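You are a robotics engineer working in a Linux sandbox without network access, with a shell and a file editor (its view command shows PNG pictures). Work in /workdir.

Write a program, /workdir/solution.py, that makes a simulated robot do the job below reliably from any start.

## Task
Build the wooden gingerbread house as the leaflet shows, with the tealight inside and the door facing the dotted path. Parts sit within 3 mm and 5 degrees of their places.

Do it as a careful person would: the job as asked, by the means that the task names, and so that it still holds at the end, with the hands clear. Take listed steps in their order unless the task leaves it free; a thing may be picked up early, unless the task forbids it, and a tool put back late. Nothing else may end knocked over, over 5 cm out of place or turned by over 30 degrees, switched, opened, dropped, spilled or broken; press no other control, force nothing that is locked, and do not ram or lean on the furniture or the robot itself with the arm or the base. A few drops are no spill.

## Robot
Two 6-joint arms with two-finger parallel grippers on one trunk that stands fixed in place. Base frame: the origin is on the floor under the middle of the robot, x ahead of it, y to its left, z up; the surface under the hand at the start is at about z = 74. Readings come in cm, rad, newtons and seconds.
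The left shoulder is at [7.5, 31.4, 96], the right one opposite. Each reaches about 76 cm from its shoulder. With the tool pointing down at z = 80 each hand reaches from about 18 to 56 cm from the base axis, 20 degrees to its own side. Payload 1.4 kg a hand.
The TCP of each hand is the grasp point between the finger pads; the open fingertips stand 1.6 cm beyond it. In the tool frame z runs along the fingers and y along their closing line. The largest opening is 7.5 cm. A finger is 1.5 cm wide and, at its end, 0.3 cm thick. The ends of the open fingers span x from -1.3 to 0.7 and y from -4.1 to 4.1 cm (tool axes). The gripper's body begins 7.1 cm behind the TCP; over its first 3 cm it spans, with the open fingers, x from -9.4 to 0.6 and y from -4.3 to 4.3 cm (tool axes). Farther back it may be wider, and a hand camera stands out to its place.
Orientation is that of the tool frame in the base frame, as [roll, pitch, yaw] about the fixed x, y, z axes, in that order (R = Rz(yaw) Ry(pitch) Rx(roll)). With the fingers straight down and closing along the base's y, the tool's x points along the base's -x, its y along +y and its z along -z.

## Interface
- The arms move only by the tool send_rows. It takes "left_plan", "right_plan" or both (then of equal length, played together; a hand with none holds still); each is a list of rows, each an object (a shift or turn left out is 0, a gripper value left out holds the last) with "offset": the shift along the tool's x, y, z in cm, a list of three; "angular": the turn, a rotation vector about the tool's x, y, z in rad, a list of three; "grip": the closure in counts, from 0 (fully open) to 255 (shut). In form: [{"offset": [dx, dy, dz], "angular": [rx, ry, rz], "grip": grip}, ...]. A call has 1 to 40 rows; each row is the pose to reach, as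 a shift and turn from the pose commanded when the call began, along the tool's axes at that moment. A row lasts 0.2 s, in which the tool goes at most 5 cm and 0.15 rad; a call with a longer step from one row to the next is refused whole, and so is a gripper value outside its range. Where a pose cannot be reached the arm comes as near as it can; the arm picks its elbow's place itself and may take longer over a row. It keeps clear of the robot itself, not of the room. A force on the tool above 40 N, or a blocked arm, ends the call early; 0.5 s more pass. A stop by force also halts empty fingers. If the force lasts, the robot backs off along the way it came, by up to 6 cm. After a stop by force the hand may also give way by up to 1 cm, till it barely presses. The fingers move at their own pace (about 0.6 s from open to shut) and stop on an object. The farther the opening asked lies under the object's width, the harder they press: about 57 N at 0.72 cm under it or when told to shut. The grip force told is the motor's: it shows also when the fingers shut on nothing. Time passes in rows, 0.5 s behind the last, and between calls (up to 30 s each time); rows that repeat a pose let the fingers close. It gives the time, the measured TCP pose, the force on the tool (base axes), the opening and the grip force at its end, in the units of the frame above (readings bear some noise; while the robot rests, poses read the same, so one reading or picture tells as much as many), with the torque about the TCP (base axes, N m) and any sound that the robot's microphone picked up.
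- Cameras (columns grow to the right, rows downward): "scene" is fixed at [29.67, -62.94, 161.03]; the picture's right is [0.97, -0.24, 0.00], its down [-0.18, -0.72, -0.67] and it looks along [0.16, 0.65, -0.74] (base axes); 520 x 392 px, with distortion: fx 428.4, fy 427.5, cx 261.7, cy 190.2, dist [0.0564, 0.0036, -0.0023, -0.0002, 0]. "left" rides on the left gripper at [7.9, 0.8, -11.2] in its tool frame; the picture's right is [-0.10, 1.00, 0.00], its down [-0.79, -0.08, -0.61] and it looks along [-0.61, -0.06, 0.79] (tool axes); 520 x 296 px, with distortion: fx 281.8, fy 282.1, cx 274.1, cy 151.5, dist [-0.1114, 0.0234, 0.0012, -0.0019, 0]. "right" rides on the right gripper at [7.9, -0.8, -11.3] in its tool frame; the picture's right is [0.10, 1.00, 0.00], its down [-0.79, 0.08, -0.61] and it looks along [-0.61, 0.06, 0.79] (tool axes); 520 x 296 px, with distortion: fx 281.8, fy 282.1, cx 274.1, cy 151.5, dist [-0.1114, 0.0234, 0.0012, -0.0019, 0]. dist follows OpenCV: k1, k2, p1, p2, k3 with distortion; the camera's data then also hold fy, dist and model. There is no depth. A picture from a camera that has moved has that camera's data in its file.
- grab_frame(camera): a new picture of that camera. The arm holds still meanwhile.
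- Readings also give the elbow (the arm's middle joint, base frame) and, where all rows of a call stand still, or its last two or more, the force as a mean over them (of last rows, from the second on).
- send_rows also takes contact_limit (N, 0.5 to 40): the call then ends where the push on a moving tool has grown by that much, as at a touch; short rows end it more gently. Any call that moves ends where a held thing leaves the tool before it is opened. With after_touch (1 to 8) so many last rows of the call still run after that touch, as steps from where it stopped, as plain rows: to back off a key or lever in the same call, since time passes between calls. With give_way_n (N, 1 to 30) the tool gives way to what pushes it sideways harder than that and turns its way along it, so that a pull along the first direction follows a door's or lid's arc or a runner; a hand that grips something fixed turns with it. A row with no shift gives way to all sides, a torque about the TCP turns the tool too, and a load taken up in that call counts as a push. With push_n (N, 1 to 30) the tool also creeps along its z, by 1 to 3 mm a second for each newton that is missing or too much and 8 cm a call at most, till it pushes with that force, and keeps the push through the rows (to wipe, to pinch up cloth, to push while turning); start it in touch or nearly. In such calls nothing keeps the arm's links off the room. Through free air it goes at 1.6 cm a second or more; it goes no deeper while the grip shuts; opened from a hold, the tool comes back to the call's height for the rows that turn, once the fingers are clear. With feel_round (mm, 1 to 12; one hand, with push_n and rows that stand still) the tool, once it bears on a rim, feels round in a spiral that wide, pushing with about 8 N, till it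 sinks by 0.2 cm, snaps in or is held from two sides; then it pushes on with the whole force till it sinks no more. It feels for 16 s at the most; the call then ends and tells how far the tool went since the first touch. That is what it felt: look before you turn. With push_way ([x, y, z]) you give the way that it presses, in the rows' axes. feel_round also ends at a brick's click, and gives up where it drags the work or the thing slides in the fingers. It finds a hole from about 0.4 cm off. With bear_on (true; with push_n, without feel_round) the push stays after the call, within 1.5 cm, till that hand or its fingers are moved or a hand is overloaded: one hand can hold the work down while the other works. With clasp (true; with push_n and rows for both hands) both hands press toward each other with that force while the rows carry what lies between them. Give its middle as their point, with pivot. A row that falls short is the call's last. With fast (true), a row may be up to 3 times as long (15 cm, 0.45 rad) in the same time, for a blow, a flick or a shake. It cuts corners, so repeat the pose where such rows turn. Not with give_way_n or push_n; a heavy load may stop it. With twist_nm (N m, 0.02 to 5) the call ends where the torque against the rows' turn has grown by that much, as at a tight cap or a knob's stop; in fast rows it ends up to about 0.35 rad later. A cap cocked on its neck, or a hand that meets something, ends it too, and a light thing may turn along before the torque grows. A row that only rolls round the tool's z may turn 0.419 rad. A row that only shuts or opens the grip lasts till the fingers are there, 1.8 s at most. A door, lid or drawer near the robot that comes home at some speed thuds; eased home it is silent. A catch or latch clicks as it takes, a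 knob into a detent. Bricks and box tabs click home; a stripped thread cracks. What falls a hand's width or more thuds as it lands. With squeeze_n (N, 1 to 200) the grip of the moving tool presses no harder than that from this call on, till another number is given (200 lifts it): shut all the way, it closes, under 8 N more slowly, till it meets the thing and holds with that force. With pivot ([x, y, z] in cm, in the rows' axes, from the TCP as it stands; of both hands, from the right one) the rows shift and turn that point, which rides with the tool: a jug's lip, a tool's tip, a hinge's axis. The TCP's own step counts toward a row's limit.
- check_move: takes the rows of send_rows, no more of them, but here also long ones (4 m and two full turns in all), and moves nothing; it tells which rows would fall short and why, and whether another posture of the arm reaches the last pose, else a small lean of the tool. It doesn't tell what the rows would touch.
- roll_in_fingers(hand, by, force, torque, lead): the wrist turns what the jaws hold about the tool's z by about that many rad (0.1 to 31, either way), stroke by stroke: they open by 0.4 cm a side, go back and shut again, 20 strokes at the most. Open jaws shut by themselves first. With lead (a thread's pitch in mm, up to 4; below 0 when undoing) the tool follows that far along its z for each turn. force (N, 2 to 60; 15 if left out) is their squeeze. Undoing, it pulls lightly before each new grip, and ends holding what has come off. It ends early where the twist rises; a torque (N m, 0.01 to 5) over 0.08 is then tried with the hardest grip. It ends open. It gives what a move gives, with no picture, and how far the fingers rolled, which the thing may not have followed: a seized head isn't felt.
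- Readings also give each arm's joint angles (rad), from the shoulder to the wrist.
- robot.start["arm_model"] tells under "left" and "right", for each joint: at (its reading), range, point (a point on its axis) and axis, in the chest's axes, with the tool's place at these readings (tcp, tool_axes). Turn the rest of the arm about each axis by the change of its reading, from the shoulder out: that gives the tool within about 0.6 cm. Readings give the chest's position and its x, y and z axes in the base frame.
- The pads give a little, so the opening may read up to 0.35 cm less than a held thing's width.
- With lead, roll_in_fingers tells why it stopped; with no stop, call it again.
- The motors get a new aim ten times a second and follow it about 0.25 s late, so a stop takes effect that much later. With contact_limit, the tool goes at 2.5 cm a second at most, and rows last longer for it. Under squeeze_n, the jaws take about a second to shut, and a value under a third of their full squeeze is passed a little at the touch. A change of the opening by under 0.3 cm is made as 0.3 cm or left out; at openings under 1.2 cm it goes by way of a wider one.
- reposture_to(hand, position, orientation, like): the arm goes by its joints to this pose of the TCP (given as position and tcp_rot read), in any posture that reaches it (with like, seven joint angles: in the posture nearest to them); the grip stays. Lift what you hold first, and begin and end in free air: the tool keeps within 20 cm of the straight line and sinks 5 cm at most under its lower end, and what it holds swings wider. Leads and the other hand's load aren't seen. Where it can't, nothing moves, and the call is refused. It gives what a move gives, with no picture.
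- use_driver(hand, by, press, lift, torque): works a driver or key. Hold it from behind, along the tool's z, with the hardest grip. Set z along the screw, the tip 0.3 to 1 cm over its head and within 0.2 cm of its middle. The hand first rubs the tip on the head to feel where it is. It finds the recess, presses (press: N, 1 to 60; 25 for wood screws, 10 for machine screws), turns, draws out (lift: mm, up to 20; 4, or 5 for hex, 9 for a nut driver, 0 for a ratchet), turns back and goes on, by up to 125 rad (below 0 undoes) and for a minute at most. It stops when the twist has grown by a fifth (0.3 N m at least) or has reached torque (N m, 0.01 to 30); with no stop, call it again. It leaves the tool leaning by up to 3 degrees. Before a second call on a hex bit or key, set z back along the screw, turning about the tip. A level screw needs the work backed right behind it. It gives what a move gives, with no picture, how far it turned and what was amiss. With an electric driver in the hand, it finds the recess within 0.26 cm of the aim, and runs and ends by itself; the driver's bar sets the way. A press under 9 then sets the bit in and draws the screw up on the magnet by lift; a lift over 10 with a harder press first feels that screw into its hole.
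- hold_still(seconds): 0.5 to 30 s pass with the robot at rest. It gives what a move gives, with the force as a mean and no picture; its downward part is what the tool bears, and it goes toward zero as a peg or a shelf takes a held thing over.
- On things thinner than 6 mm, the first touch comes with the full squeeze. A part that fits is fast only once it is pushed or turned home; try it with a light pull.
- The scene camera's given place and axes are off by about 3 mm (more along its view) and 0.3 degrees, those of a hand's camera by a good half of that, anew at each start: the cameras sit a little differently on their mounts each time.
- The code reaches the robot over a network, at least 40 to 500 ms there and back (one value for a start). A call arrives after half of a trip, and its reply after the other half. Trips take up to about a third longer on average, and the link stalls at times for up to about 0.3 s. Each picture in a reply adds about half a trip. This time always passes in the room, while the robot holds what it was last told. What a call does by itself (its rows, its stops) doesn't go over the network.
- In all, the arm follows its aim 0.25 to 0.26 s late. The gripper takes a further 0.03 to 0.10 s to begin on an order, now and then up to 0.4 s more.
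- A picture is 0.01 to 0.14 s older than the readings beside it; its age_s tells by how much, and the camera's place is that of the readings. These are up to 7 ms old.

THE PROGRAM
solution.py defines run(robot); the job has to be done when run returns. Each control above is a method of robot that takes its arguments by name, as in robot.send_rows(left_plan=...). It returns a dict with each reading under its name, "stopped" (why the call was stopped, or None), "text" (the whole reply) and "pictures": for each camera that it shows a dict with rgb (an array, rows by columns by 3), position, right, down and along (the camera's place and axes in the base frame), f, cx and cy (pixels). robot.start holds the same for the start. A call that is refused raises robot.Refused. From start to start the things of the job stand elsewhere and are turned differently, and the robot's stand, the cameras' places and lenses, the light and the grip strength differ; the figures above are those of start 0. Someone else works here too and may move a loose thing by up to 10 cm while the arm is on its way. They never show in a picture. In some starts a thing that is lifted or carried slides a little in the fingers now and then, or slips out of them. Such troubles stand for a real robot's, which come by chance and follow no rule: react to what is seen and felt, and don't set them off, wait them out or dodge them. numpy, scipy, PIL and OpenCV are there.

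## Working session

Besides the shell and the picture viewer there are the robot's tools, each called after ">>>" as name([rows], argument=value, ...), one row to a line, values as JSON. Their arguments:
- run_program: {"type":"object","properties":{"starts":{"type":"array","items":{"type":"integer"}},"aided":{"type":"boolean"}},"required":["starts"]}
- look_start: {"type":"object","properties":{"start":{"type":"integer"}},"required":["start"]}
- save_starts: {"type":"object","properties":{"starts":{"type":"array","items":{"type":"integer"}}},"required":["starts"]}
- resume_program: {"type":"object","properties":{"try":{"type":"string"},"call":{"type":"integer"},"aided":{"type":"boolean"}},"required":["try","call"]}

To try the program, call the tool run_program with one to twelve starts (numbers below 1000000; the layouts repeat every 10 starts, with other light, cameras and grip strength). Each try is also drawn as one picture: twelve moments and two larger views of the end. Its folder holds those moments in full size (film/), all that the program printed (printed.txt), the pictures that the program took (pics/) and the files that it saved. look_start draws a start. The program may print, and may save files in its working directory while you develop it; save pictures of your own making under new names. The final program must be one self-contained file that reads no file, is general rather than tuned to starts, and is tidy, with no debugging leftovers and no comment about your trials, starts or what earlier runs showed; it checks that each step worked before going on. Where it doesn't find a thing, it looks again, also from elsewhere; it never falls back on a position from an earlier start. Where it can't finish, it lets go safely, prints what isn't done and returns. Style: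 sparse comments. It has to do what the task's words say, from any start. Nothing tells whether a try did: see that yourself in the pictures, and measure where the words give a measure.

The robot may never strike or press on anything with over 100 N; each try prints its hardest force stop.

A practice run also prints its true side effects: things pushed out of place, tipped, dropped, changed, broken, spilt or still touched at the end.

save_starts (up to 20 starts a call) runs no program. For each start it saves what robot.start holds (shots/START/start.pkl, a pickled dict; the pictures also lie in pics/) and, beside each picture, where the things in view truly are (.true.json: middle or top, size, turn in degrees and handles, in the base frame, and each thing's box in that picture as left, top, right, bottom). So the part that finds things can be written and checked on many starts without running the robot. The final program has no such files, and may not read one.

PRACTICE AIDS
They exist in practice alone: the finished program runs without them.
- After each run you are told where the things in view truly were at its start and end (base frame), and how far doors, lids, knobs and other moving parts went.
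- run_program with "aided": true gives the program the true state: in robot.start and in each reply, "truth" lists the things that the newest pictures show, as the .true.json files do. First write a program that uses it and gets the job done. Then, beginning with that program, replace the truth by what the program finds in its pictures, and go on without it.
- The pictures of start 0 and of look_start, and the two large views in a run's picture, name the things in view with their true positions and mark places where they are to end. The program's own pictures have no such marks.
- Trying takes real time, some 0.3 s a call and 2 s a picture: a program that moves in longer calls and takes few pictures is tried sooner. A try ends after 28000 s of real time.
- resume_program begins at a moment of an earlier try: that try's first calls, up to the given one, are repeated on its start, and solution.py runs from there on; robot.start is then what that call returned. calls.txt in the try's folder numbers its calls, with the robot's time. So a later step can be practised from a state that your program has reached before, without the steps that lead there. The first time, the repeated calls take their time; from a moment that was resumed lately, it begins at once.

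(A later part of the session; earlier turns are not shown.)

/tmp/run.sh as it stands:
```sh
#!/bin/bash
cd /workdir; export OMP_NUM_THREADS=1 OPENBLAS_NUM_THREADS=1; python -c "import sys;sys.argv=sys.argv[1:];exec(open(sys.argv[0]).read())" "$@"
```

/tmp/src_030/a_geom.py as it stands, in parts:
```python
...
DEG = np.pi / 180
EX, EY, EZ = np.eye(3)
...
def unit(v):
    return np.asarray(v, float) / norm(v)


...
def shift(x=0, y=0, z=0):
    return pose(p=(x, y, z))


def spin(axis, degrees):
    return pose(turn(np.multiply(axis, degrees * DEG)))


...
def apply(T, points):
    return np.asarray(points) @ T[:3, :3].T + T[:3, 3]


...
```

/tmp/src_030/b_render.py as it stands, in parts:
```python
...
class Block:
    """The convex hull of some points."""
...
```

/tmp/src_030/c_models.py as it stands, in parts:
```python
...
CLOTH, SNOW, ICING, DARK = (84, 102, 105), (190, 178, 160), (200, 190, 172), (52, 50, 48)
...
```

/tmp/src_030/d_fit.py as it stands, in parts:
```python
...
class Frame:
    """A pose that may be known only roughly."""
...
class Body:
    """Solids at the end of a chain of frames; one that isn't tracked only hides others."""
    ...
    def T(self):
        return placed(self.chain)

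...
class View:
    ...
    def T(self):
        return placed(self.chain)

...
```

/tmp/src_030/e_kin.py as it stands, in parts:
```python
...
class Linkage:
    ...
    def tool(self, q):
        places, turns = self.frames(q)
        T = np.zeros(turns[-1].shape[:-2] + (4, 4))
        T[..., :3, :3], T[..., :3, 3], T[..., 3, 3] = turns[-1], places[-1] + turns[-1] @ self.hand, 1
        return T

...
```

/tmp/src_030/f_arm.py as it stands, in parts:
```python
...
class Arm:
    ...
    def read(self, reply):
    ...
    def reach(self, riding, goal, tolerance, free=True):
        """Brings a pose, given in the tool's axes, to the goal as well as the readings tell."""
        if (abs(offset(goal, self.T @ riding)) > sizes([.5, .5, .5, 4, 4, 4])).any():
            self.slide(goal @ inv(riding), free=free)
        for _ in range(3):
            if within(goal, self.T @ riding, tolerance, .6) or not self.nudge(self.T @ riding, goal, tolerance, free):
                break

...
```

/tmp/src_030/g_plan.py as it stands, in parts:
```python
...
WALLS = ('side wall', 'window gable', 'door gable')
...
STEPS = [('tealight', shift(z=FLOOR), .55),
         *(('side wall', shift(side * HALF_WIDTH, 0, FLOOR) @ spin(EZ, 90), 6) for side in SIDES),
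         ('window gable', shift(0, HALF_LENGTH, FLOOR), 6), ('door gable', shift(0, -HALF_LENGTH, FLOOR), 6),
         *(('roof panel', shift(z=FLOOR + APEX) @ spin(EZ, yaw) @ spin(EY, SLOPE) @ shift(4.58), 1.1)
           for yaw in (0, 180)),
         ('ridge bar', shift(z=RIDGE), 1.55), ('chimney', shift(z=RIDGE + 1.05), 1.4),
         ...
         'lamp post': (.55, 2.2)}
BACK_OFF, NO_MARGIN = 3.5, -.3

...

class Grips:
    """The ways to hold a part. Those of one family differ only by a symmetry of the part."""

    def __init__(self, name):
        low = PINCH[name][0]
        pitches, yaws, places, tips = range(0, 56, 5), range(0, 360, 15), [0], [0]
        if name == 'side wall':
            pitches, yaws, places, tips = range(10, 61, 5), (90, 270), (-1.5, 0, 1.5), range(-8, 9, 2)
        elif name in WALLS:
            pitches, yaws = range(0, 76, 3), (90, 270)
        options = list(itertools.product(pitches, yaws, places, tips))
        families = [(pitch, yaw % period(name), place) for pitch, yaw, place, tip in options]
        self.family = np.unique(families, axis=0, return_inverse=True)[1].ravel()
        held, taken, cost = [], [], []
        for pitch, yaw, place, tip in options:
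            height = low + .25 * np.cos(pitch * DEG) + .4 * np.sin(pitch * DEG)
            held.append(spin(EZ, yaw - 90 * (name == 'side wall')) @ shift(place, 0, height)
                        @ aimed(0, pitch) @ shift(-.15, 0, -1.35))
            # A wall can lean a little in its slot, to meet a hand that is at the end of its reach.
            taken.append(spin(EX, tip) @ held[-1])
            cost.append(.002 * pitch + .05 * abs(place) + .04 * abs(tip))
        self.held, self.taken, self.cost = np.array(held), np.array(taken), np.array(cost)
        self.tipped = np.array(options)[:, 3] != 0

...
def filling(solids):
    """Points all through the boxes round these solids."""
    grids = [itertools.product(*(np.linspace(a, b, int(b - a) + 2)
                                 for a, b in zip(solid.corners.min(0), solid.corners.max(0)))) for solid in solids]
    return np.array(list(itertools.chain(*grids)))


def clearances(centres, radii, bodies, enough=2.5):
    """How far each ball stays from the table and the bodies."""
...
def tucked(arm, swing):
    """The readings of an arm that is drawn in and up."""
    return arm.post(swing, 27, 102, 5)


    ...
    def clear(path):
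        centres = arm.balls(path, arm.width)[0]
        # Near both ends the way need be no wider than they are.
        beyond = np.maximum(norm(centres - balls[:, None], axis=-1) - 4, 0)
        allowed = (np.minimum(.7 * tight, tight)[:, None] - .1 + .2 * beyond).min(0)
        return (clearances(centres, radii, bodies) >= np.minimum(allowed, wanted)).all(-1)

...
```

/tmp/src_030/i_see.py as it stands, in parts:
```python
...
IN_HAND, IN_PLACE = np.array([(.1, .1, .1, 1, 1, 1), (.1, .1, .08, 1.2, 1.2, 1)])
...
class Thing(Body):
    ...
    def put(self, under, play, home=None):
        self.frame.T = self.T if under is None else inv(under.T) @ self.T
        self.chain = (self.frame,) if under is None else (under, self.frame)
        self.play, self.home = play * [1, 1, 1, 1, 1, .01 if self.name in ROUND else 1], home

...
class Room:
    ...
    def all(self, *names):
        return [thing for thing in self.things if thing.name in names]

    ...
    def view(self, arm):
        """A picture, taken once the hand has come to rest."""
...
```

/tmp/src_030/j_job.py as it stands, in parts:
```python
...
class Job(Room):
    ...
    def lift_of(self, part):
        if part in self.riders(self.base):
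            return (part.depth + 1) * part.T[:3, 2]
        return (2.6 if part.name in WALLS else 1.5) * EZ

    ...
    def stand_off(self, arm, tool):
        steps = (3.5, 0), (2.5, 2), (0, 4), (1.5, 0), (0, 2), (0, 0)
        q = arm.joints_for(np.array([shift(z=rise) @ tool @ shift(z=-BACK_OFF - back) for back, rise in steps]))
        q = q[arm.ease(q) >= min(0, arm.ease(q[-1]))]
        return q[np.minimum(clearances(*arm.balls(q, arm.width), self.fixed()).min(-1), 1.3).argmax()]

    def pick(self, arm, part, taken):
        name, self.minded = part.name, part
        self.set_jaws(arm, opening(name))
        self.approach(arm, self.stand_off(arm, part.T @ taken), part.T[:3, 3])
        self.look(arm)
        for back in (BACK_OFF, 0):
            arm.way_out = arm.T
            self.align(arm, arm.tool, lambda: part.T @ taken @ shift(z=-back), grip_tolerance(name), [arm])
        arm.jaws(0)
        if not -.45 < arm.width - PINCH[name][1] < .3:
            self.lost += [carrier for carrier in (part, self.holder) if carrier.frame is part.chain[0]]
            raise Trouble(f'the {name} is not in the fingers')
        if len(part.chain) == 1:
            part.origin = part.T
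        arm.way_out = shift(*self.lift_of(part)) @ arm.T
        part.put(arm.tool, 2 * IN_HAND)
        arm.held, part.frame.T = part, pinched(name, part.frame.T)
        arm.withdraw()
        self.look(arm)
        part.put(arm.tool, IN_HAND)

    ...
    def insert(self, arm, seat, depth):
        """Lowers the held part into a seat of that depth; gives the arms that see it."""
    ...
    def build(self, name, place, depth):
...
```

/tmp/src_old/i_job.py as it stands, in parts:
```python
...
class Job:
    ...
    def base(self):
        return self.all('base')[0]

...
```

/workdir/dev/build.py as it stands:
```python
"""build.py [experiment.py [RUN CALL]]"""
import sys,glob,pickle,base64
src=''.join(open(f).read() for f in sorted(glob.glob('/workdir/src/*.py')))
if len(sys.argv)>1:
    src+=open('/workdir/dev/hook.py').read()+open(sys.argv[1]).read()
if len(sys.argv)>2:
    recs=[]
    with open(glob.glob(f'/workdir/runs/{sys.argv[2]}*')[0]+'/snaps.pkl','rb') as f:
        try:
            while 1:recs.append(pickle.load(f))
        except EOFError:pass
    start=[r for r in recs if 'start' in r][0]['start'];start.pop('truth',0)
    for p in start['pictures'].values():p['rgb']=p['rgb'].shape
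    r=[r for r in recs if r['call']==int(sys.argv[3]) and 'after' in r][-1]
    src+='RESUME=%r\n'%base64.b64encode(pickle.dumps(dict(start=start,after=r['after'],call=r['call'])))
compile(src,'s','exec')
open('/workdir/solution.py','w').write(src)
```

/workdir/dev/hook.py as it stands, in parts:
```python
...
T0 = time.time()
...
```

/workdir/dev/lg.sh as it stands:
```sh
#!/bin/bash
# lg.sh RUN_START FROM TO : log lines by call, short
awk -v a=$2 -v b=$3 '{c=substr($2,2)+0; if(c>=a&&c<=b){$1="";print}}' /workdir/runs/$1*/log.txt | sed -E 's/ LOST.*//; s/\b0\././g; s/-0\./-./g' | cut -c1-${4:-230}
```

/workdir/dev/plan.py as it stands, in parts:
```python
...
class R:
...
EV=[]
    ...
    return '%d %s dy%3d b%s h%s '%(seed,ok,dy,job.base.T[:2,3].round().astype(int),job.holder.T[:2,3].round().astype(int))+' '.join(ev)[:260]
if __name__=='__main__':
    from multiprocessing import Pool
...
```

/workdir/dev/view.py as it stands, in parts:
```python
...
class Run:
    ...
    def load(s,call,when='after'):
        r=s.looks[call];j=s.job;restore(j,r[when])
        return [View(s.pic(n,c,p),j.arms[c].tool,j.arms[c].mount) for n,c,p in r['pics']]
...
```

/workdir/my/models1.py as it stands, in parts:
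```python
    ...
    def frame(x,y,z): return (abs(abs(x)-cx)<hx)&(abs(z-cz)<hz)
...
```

View /tmp/v.png

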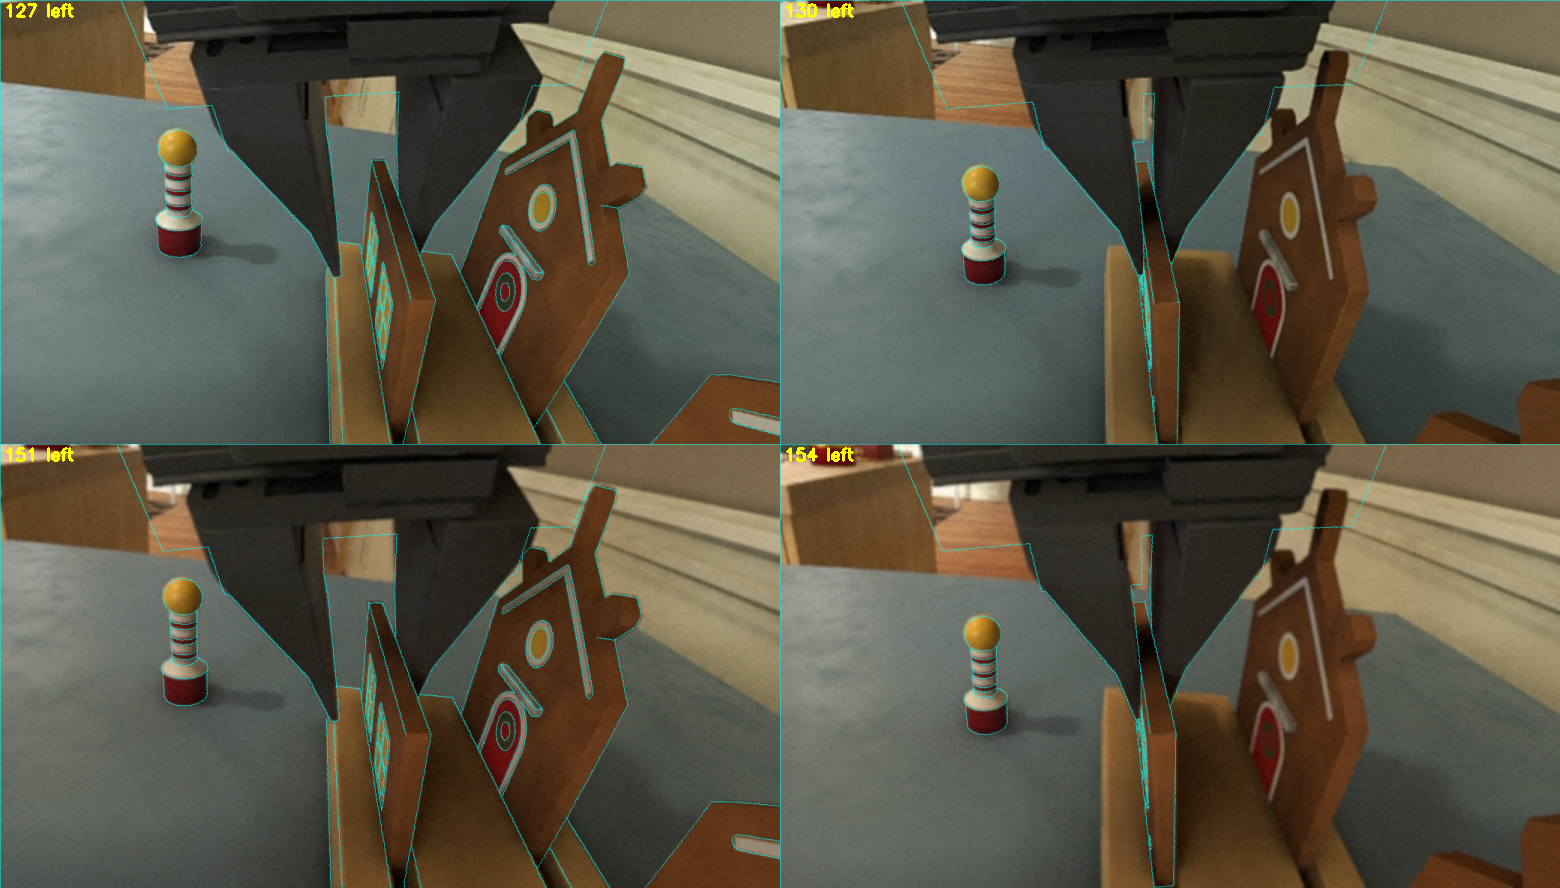

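```bash
cd /workdir && cat > /tmp/t.py <<'E'
exec(open('dev/view.py').read().split("if __name__")[0])
np.set_printoptions(precision=3,suppress=True,linewidth=200)
for n,cs in (('027_start164',(330,)),('028_start174',(331,333,422,476)),('026_start156',(441,))):
    r=Run(n)
    for rec in r.recs:
        if rec['kind']=='move' and rec['call'] in cs:
            print(n,rec['call'],'q0',rec['q0'],'want',rec['path'][-1]-rec['q0'],'got',rec['q1']-rec['q0'],'drag',rec['drag'],'sag',rec['sag'])
E
/tmp/run.sh /tmp/t.py; bash dev/lg.sh 028_start174 318 345 200 | grep -v '^ c[0-9]* part'
```

```text
027_start164 330 q0 [ 0.953  1.018  1.148  0.681  1.393 -0.637] want [ 0.    -0.024 -0.016  0.04   0.     0.   ] got [ 0.    -0.004 -0.014  0.043  0.     0.   ] drag [0.009 0.02  0.011 0.016 0.012 0.012] sag [-0.     0.002 -0.003 -0.003  0.001 -0.001]
028_start174 331 q0 [ 0.939  1.031  1.122  0.684  1.388 -0.63 ] want [-0.    -0.024 -0.017  0.04   0.    -0.   ] got [-0.002 -0.01  -0.003  0.033  0.     0.   ] drag [0.011 0.022 0.012 0.014 0.012 0.011] sag [-0.     0.002 -0.001 -0.003 -0.     0.   ]
028_start174 422 q0 [ 0.031  1.121  1.169  0.176  0.789 -0.73 ] want [-0.    -0.032 -0.001  0.033 -0.     0.   ] got [ 0.    -0.014  0.004  0.037  0.     0.   ] drag [0.011 0.021 0.016 0.016 0.016 0.01 ] sag [ 0.002  0.003 -0.006 -0.002 -0.007  0.007]
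028_start174 476 q0 [0.183 1.278 0.866 0.077 1.663 0.152] want [-0.    -0.031  0.001  0.03   0.     0.   ] got [ 0.002 -0.027  0.024  0.029  0.002  0.   ] drag [0.01  0.032 0.024 0.017 0.015 0.012] sag [ 0.002  0.001 -0.008  0.008 -0.002  0.006]
026_start156 441 q0 [0.084 1.346 0.787 0.129 1.691 0.082] want [ 0.    -0.033  0.005  0.027  0.     0.   ] got [ 0.    -0.014  0.007  0.03   0.     0.   ] drag [0.006 0.03  0.021 0.018 0.008 0.013] sag [-0.     0.    -0.002 -0.002  0.001 -0.001]
 c318 look l ro:307/311 | l[.18 .08 .22 -.2 .2 -.0]
 c319 slide [.16 .38 -3.58 -.7 -.0 -.3] -> [-.46 .31 -.14 -.4 -.8 .1] F [1.8, -3.2, .7] w 3.51
 c323 look l ro:291/303 | l[.03 -.02 .12 -.1 .0 .0]
 c323 align [.02 -.03 -.02 .3 .3 .3] ok
 c324 slide [.02 -.04 -3.52 .3 .3 .3] -> [.03 -.01 -.18 -.0 .3 .1] F [.3, .4, .0] w 3.51
 c325 look l ro:299/316 | l[.02 .04 .02 -.1 .1 .0]
 c325 align [.07 .11 -.20 -.1 .3 -.1]
 c329 look l ro:314/328 | l[.06 -.00 .09 -.0 .1 .0]
 c329 align [-.08 .09 .05 .0 -.3 -.1] ok
 c330 jaws left 0 -> 1.72 54.8
 c331 slide [.52 .00 1.41 .0 .0 .0] -> [.79 -.22 .79 .6 .9 -.3] F [-.5, .2, -2.4] w 1.72
 c332 look l ro:298/312 | l[.00 .00 .00 .0 .0 .0] | held[.02 -.01 .04 -.2 .1 .0]
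 c332 PLACE roof panel
 c333 STOP send_rows stopped in row 15 (left hand): the held thing left the tool; the commanded pose is now the measured one []
 c334 !TROUBLE left arm: stopped in row 15 (left hand): the held thing left the tool; the commanded pose is now the measured one
 c335 travel left 1 to [ 25.22 49.08 102.15] qerr [ 2 0 -6 1 0 0]
 c336 travel right 1 to [38.33 3.82 91.24] qerr [-1 -1 12 -7 12 -5]
 c337 look r ba:283/306 ho:166/193 si:75/111 do:44/65 wi:168/173 | r[.07 -.08 .04 .0 -.1 -.1]
 c338 travel right 1 to [ 25.26 -49.07 102.1 ] qerr [ 4 -5 2 -6 4 6]
 c339 travel left 1 to [40.93 13.44 94.03] qerr [ 2 2 4 1 -5 2]
 c340 look l ba:267/309 ho:118/119 ro:150/171 fi:66/66 ch:49/49 si:40/49 si:124/140 do:210/227 wi:216/238 | l[-.03 .03 -.21 -.5 -.3 -.2]
 c341 travel left 1 to [19.61 -5.34 93.75] qerr [ 1 5 4 -9 2 -3]
 c342 look l ri:85/85 | l[-.03 .01 -.01 .0 -.1 -.1]
 c343 travel left 1 to [ 24.97 49.29 102.07] qerr [-8 -5 2 -6 3 -5]
 c344 travel right 1 to [ 24.43 -15.18 94.24] qerr [ 7 -13 9 3 4 4]
 c345 !found roof panel [43.87 -.55] -> [40.71 -3.75] 17.8
 c345 look r ba:125/128 ro:285/286 ri:123/123 | r[-.03 .05 -.10 -.4 -.2 .1]
 c345 PICK left roof panel [40.71 -3.75 74.03] tool z [-.14 -.3 -.94]
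```

```bash
cd /workdir && bash dev/lg.sh 030_start196 104 125 190 | grep -E 'look|gone|found|STEP|PICK' ; /tmp/run.sh dev/view.py 030_start196 111 k=1.5
```

```text
 c105 look l+r ba:454/548 ho:49/51 ro:320/321 te:57/66 ri:329/336 ch:102/103 si:538/583 | l[-.05 -.02 -.04 .0 .0 -.0] r[-.03 -.02 -.00 .0 -.1 -.0] | held[-.02 .01 -.00 .0 -.0 .2]
 c108 look l+r ba:527/620 ro:322/326 te:87/125 ri:333/338 ch:100/100 si:492/518 | l[.10 .04 .03 -.1 .0 .1] r[.00 -.02 -.01 .0 -.1 .0] | held[.05 .01 .01 .0 .2 .2]
 c111 !gone holder 0 0
 c111 look l+r ba:529/617 ro:326/329 te:73/113 ri:322/331 ch:95/101 si:437/460 | l[-.03 .00 -.03 -.1 -.1 -.1] r[-.00 -.01 -.01 .0 -.1 .0] | held[.01 .01 -.02 .3 -.0 -.1]
 c114 look l+r ba:538/619 ro:329/330 te:87/120 ri:302/325 ch:99/102 si:347/370 | l[.02 -.01 -.03 -.1 .1 .1] r[-.01 -.02 -.00 .0 -.1 .0] | held[.02 .00 -.01 .0 .1 .0]
 c117 look l+r ba:525/626 ro:327/330 te:77/115 ri:299/321 ch:98/101 si:288/304 | l[.06 .01 .01 -.1 .1 .1] r[-.00 -.02 .00 .0 -.1 .0] | held[.01 -.02 .01 -.2 -.1 .0]
 c121 look l+r ba:527/613 ro:363/365 te:65/96 ri:293/310 ch:88/90 si:305/334 | l[.02 -.05 -.05 -.1 .0 .0] r[-.01 -.01 -.00 .0 -.1 .0]
 c121 STEP 2
 c124 !found holder [58.23 28.69] -> [58.22 28.54] -84.0
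 c124 look l ba:270/277 ho:277/320 fi:76/76 si:50/67 wi:207/217 | l[.07 .00 -.14 -.0 .1 -.1]
 c124 PICK left side wall [56.43 22.63 74.8 ] tool z [ .11 -.56 -.82]
```

View /tmp/v.png

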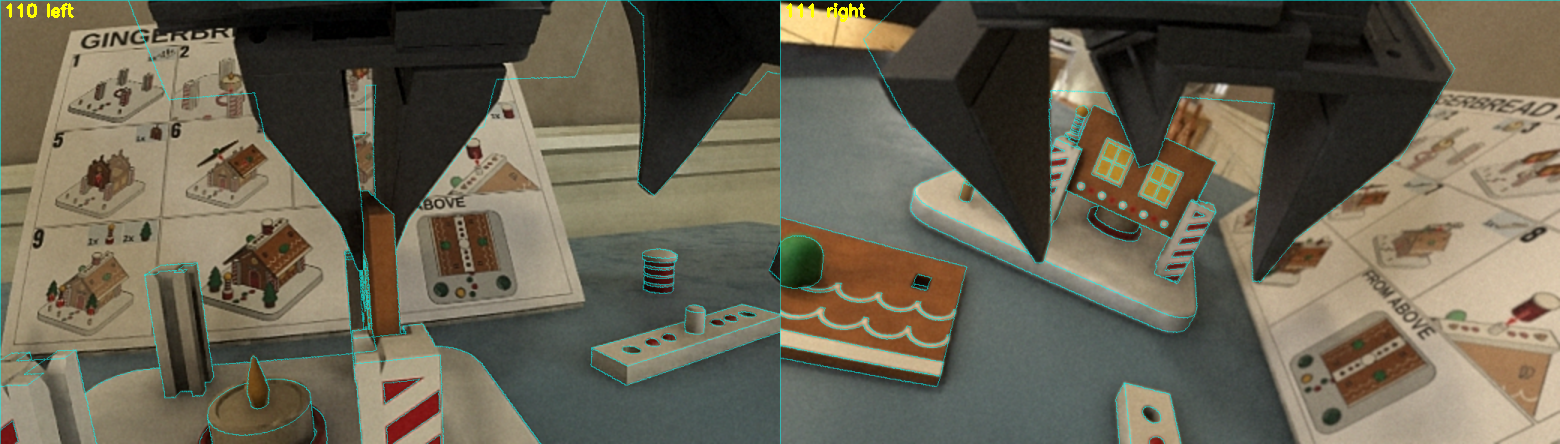

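```bash
cd /workdir && cat dev/er.py; cat > /tmp/e.py <<'E'
from dev.sub import sub
sub('g_plan.py',
('BACK_OFF, NO_MARGIN = 3.5, -.3','BACK_OFF, NO_MARGIN, MOST_TIP = 3.5, -.3, 7'),
('''class Grips:
''','''def tipped(degrees):
    """A wall can lean a little in its slot, to meet a hand that is at the end of its reach."""
    return shift(z=1.7) @ spin(EX, degrees) @ shift(z=-1.7)


def grip_on(part, taken):
    """The hand's pose at a part, with a wall never tipped so far that it jams."""
    tip = (np.arcsin(part.T[2, 1]) + np.arctan(taken[2, 1] / taken[1, 1])) / DEG if part.name in WALLS else 0
    return part.T @ tipped(np.clip(tip, -MOST_TIP, MOST_TIP) - tip) @ taken


class Grips:
'''),
('''(-1.5, 0, 1.5), range(-8, 9, 2)
''','''(-1.5, 0, 1.5), np.linspace(-1, 1, 9) * MOST_TIP
'''),
('''            pitches, yaws = range(0, 76, 3), (90, 270)
''','''            pitches, yaws = range(0, 76, 3), (90, 270)
        elif name == 'chimney':
            pitches = [*pitches, 58, 61]
'''),
('''            height = low + .25 * np.cos(pitch * DEG) + .4 * np.sin(pitch * DEG)
''','''            height = low + .25 * np.cos(pitch * DEG) + .4 * np.sin(pitch * DEG)
            # Taken higher up, a small part leaves the flat hand's camera room over the table.
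            height += .2 * max(pitch - 55, 0) * (name not in WALLS)
'''),
('''            # A wall can lean a little in its slot, to meet a hand that is at the end of its reach.
            taken.append(spin(EX, tip) @ held[-1])
            cost.append(.002 * pitch + .05 * abs(place) + .04 * abs(tip))
''','''            taken.append(tipped(tip) @ held[-1])
            cost.append(.002 * pitch + .05 * abs(place) + .015 * abs(tip) + .007 * tip ** 2)
'''),
)
sub('j_job.py',
('(2.6 if part.name in WALLS else 1.5) * EZ','(3 if part.name in WALLS else 2.2) * EZ'),
('self.stand_off(arm, part.T @ taken)','self.stand_off(arm, grip_on(part, taken))'),
('lambda: part.T @ taken @ shift(z=-back)','lambda: grip_on(part, taken) @ shift(z=-back)'),
)
E
python -c "import sys;sys.path.insert(0,'/workdir');exec(open('/tmp/e.py').read())" && python dev/build.py dev/er.py 030_start192 436; grep -n -A3 '^436\|^ *436' runs/030_start192/calls.txt | cut -c1-150
```

```text
def experiment(robot):
    job=resumed(robot)
    for step in STEPS[len(job.built):]: job.build(*step)
    job.leave()
436:436 1083.3 s send_rows
437-437 1114.1 s send_rows
438-438 1120.1 s send_rows
```

>>> resume_program(try="030_start192", call=436)

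```text
start 192: the program ran to its end; ended at 1527 s after 177 calls; force stops 0; side effects: none; picture: runs/031_start192/film.png
truly, at the start (base frame, cm): snowy house base middle [49.2, 2.3, 77.8], turned -100.0 degrees; door gable middle [59.1, 33.8, 81.0], turned -80.0 degrees; window gable middle [61.2, 22.4, 81.0], turned -80.0 degrees; side wall middle [54.4, 33.0, 77.9], turned -80.0 degrees; side wall middle [56.5, 21.6, 77.9], turned -80.0 degrees; roof panel middle [45.3, -15.3, 75.2], turned -91.0 degrees; roof panel middle [45.9, -31.0, 75.2], turned -79.0 degrees; ridge bar middle [59.2, -18.1, 75.2], turned -22.0 degrees; chimney middle [71.6, -30.7, 75.6], turned -102.0 degrees; battery tealight middle [47.0, 17.5, 75.8], turned -90.0 degrees; wooden fir middle [43.5, 23.9, 77.1], turned -68.0 degrees; wooden fir middle [43.1, 30.4, 77.1], turned -84.0 degrees; striped lamp post middle [47.7, 36.3, 77.1], turned -67.0 degrees
truly, at the end (base frame, cm): snowy house base middle [49.3, 2.3, 77.8], turned -100.0 degrees; door gable middle [47.1, 2.7, 81.8], turned -100.0 degrees; side wall middle [52.7, 6.2, 78.7], turned -10.0 degrees; roof panel middle [52.8, 6.1, 84.2], turned 80.0 degrees; roof panel middle [51.1, -2.5, 84.2], turned -100.0 degrees; ridge bar middle [52.1, 2.0, 87.6], turned 80.0 degrees; chimney middle [52.2, 2.0, 89.1], turned -107.0 degrees; wooden fir middle [43.4, 10.5, 78.7], turned -61.0 degrees; wooden fir middle [41.0, -3.4, 78.7], turned -127.0 degrees; striped lamp post middle [41.7, 6.7, 78.7], turned -24.0 degrees
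```

```bash
cd /workdir && bash dev/lg.sh 031_start192 436 490 170 | grep -v 'part \[' | head -48
```

```text
 c436 STEP -1
 c436 STEP 8
 c436 RELAY .07609326926257093
 c436 PICK right chimney [ 78.47 -32.73 74. ] tool z [ .87 -.04 -.48]
 c436 jaws right 4.18 -> 4.14 .1
 c437 travel left 1 to [ 25.14 48.98 102.01] qerr [ 1 -3 0 1 -6 0]
 c438 travel right 1 to [ 71.16 -32.29 81.03] qerr [3 0 3 1 3 1]
 c439 look r ch:172/195 | r[.16 .05 .05 -.1 .2 .0]
 c440 slide [.33 .22 -3.52 .0 .4 .0] -> [-.08 .11 -.03 -.4 .3 .1] F [1.6, 1.2, -.2] w 4.14
 c442 look r ch:196/226 | r[-.00 .02 .01 -.0 -.0 .0]
 c442 align [-.11 .05 -.02 -.4 .2 -1.3] ok
 c443 slide [-.11 .05 -3.52 -.4 .2 -1.3] -> [-.10 -.09 -.03 .1 -.3 -.1] F [-13.1, .5, 1.5] w 4.14
 c447 look r ch:235/268 | r[.15 -.00 .08 -.0 .0 .0]
 c447 align [.68 -.01 .26 .2 .2 .2]
 c448 slide [.68 -.01 .26 .2 .2 .2] -> [.74 .05 .08 -.0 1.0 .2] F [4.9, .0, -2.3] w 4.14
 c452 look r ch:238/280 | r[-.04 -.02 -.02 -.0 -.0 .0]
 c452 align [-.51 -.07 .08 .0 -.9 -1.4]
 c453 slide [-.51 -.07 .08 .0 -.9 -1.4] -> [.27 .05 -.02 -.1 .4 .2] F [-11.3, -.5, .1] w 4.14
 c457 look r ch:232/269 | r[.07 -.00 .03 -.0 .0 .0]
 c457 align [-.08 .01 .12 -.1 -.9 -.4] ok
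 c458 jaws right 0 -> 2.37 54.1
 c459 slide [1.94 .01 1.04 .0 .0 .0] -> [-.10 -.01 .05 .1 -.2 -.0] F [-.5, -.3, -1.1] w 2.37
 c460 look r ch:246/273 | r[.00 .00 .00 .0 .0 .0] | held[-.02 -.06 -.09 .1 .1 .0]
 c460 PLACE chimney
 c461 travel right 2 to [37.07 -3.17 92.8 ] qerr [-2 -9 -7 -7 1 1]
 c462 look r ba:309/313 ho:203/210 ro:97/99 ro:49/60 la:55/57 fi:84/91 ri:58/85 ch:272/278 do:224/227 | r[-.05 .05 -.10 -.1 -.2 -.2] | held[.00 -.02 -.00 -.2 -.0 .0]
 c463 travel right 2 to [51.05 2.01 94.13] qerr [ 0 1 -1 2 1 -3]
 c463 jaws left 7.5 -> 7.5 .1
 c464 travel left 1 to [56.92 16.64 90.69] qerr [ 3 -6 2 -1 -2 2]
 c464 watcher 2 [59.38 29.35 95.42] [-.19 -.94 -.29]
 c466 look r+l ba:287/321 ro:316/318 ri:160/217 ch:346/384 si:176/176 | l[-.01 .07 -.04 .0 -.0 -.1] r[.03 .01 -.02 -.0 -.0 -.0] | held[-.01 .01 .01 .2 .1 .0]
 c467 slide [-1.07 -.03 -.71 -.2 .1 -.3] -> [.00 .13 .04 -.1 .2 .1] F [-.2, -.4, -1.0] w 2.37
 c472 look r+l ba:288/321 ro:314/314 ri:203/269 ch:338/386 si:170/170 | l[-.01 .07 -.03 -.1 -.0 .0] r[.07 .00 -.03 -.1 -.0 -.0] | held[-.00 .01 .00 .3 .0 .0]
 c472 align [.00 -.01 .01 .2 -.9 .7] ok
 c472 sink
 c473 dip [ . 15.] -> [ . 14. . . . .] F [.6, .7, -.1]
 c475 look r+l ba:289/318 ro:357/362 ri:222/270 ch:347/388 si:162/162 | l[-.01 .04 -.01 -.0 -.0 .0] r[.05 .00 .00 -.1 .0 -.1] | held[.00 -.03 -.00 -.0 -.1 .0]
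 c476 slide [-.99 .07 -.54 .1 .3 -1.9] -> [-.20 .15 -.07 -.2 -.3 -.1] F [-1.3, -2.4, -.9] w 2.37
 c478 look r+l ba:281/315 ro:37/55 ro:332/345 ri:215/264 ch:338/374 si:165/165 | l[.01 -.01 -.03 .0 -.0 .0] r[-.03 -.06 .02 -.0 -.1 .0] | held[-.00 .01 .00 .0 .0 -.0]
 c478 sunk
 c479 jaws right 4.18 -> 4.19 .0
 c480 slide [-.11 .02 3.46 -.1 -.1 .1] -> [-.18 .09 -.04 -.3 -.0 .1] F [-.1, -1.6, -.9] w 4.19
 c482 look r+l ba:284/317 ro:346/347 ri:216/243 ch:306/358 si:174/175 | l[-.01 .02 .01 -.0 -.0 .0] r[.10 .05 -.01 -.1 -.1 -.0]
 c482 sits [-.08 .18 .03 .6 .3 .2] ok
 c482 built ro[.11 -.06 .04 .4 .5 -.3] ri[-.06 .08 -.01 -.2 -.2 -.4] ch[-.08 .18 .03 .6 .3 .2] play [np.float64(.5), .2]
 c482 STEP 9
 c482 PICK left lamp post [47.74 36.46 74. ] tool z [ .23 -.6 -.77]
 c483 jaws left 3.8000000000000003 -> 3.8 .0
```

```bash
cd /workdir && timeout 570 python dev/plan.py 'range(36,68)' 2>&1 | cut -c1-200 | grep -v -E '^[0-9]+ ok .{25,32} te. siL wiL doL roR ~ roL riR chR laL (fiR )?fiL$'
```

```text
38 ok   dy -1 b[58  2] h[55 30] teL siL siR siL wiL doL roR ~ roL ~ riL chR laL fiR fiL
40 ok   dy  0 b[61  1] h[62 29] teL siL0.2 siL siL-0.3 wiL doL roR ~ roL riR chR laL fiR fiL
42 ok   dy  0 b[61  2] h[63 30] teR siL0.2 wiL doL roR ~ roL riR0.4 chR laL fiL
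43 ok   dy-10 b[52 -7] h[57 19] teR siR siL wiL doL roR ~ roL riR chR laL fiR
45 ok   dy  0 b[59  4] h[61 31] teR siL0.2 siL wiL doL roR ~ roL riR chR laL fiR fiL
47 ok   dy  6 b[57  7] h[58 32] teL siL wiL doL roR ~ roL riR0.2 chR laL fiL
48 ok   dy  0 b[56  3] h[61 30] teR siL0.4 siL wiL doL roR ~ roL riR chR laL fiR fiL
52 ok   dy  0 b[57  0] h[62 28] teR siL0.3 siL wiL doL roR ~ roL riR chR laL fiL
61 ok   dy  6 b[58  9] h[62 39] teR siL0.4 siL0.3 wiL doL roR ~ roL riR chR laL fiL
63 ok   dy 11 b[53 13] h[56 39] teL siL wiL doL roR roL riR0.2 chR laL fiL
66 ok   dy  0 b[53  3] h[62 26] teR siL0.2 wiL doL roR ~ roL riR chR laL fiL
67 ok   dy -8 b[56 -8] h[58 18] teR siL siR siL wiL doL roR ~ roL riR chR laL fiR fiL
```

```bash
cd /workdir && cat > dev/plan2.py <<'E'
"""plan2.py SEEDS : one step after a random move, on the real layouts"""
exec(open('/workdir/dev/plan.py').read().split("if __name__")[0])
import json,re
LF=pickle.load(open('/tmp/leaf.pkl','rb'))
def truth(s):
    d=json.load(open(f'/workdir/shots/{s}/pics/000_scene.true.json'));d=d if isinstance(d,list) else d.get('things',d)
    return d
def snap(s):
    f=glob.glob(f'/workdir/runs/028_start17{s}/snaps.pkl')[0]
    with open(f,'rb') as h:
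        while 1:
            r=pickle.load(h)
            if r['kind']=='step' and r['step']==0:return r['after']
SN=[snap(s) for s in range(10)]
def two(seed):
    global JOB,chance
    g=np.random.default_rng(seed);chance=np.random.default_rng(seed);EV.clear();JOB=job=Job(R());s=seed%10
    for t,d in zip(job.things,SN[s]['things']):
        t.frame.T=d['T']
    job.lost=[]
    k=g.choice([0,5,6,7,8,9,10,11])
    for name,place,depth in STEPS[:k]:
        p=[t for t in job.all(name) if t not in job.built][0]
        p.put(job.base.frame,IN_PLACE,place);p.frame.T=place;p.depth=depth;job.built.append(p)
    name=STEPS[k][0];p=g.choice([t for t in job.all(name) if t not in job.built]);T0=p.T
    b=LF[s];up=15*np.cross(unit(b[0]-b[1]),EZ);leaf=Body([Block([*b,*(b+up+26*EZ),*(b+up)],DARK)],Frame(np.eye(4)))
    for _ in range(200):
        a=g.uniform(0,7);r=g.uniform(4.5,10);p.frame.T=shift(r*np.cos(a),r*np.sin(a))@T0@spin(EZ,g.uniform(-25,25))
        if clearances(apply(p.T,filling(p.solids))+(0,0,3),0,[Body(b.solids,Frame(shift(z=3)@b.T)) for b in job.things+[leaf] if b is not p]).min()>.8:break
    for t in job.all(name):
        if t is not p and t not in job.built and name=='fir': pass
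    for a in job.arms.values(): a.q=tucked(a,45);a.tool.T=a.T
    ok='ok  ';at=p.T[:2,3].round()
    try:
        for step in STEPS[k:]:
            if p not in job.built: job.build(*step)
    except Trouble: ok='FAIL'
    ev=[k+('*%d'%len(list(v)) if k[:2]=='T:' else '') for k,v in itertools.groupby(EV)]
    return '%d %s %s %s '%(seed,ok,name,at)+' '.join(ev)[:160]
if __name__=='__main__':
    from multiprocessing import Pool
    with Pool(2) as p:
        for l in p.imap(two,eval(sys.argv[1])): print(l,flush=True)
E
timeout 570 python dev/plan2.py 'range(0,400)' > /tmp/p2.txt 2>&1; wc -l /tmp/p2.txt; grep -E 'FAIL|T:|blind|[RL]-?0\.[0-1]|Error' /tmp/p2.txt | cut -c1-200
```

```text
394 /tmp/p2.txt
162 FAIL chimney [ 80. -30.] T:no hand reaches both the chimney and its place*7
```

```bash
cd /workdir && python dev/build.py dev/e0.py && rm -rf /tmp/src_032 && cp -r src /tmp/src_032
```

```text
(no output)
```

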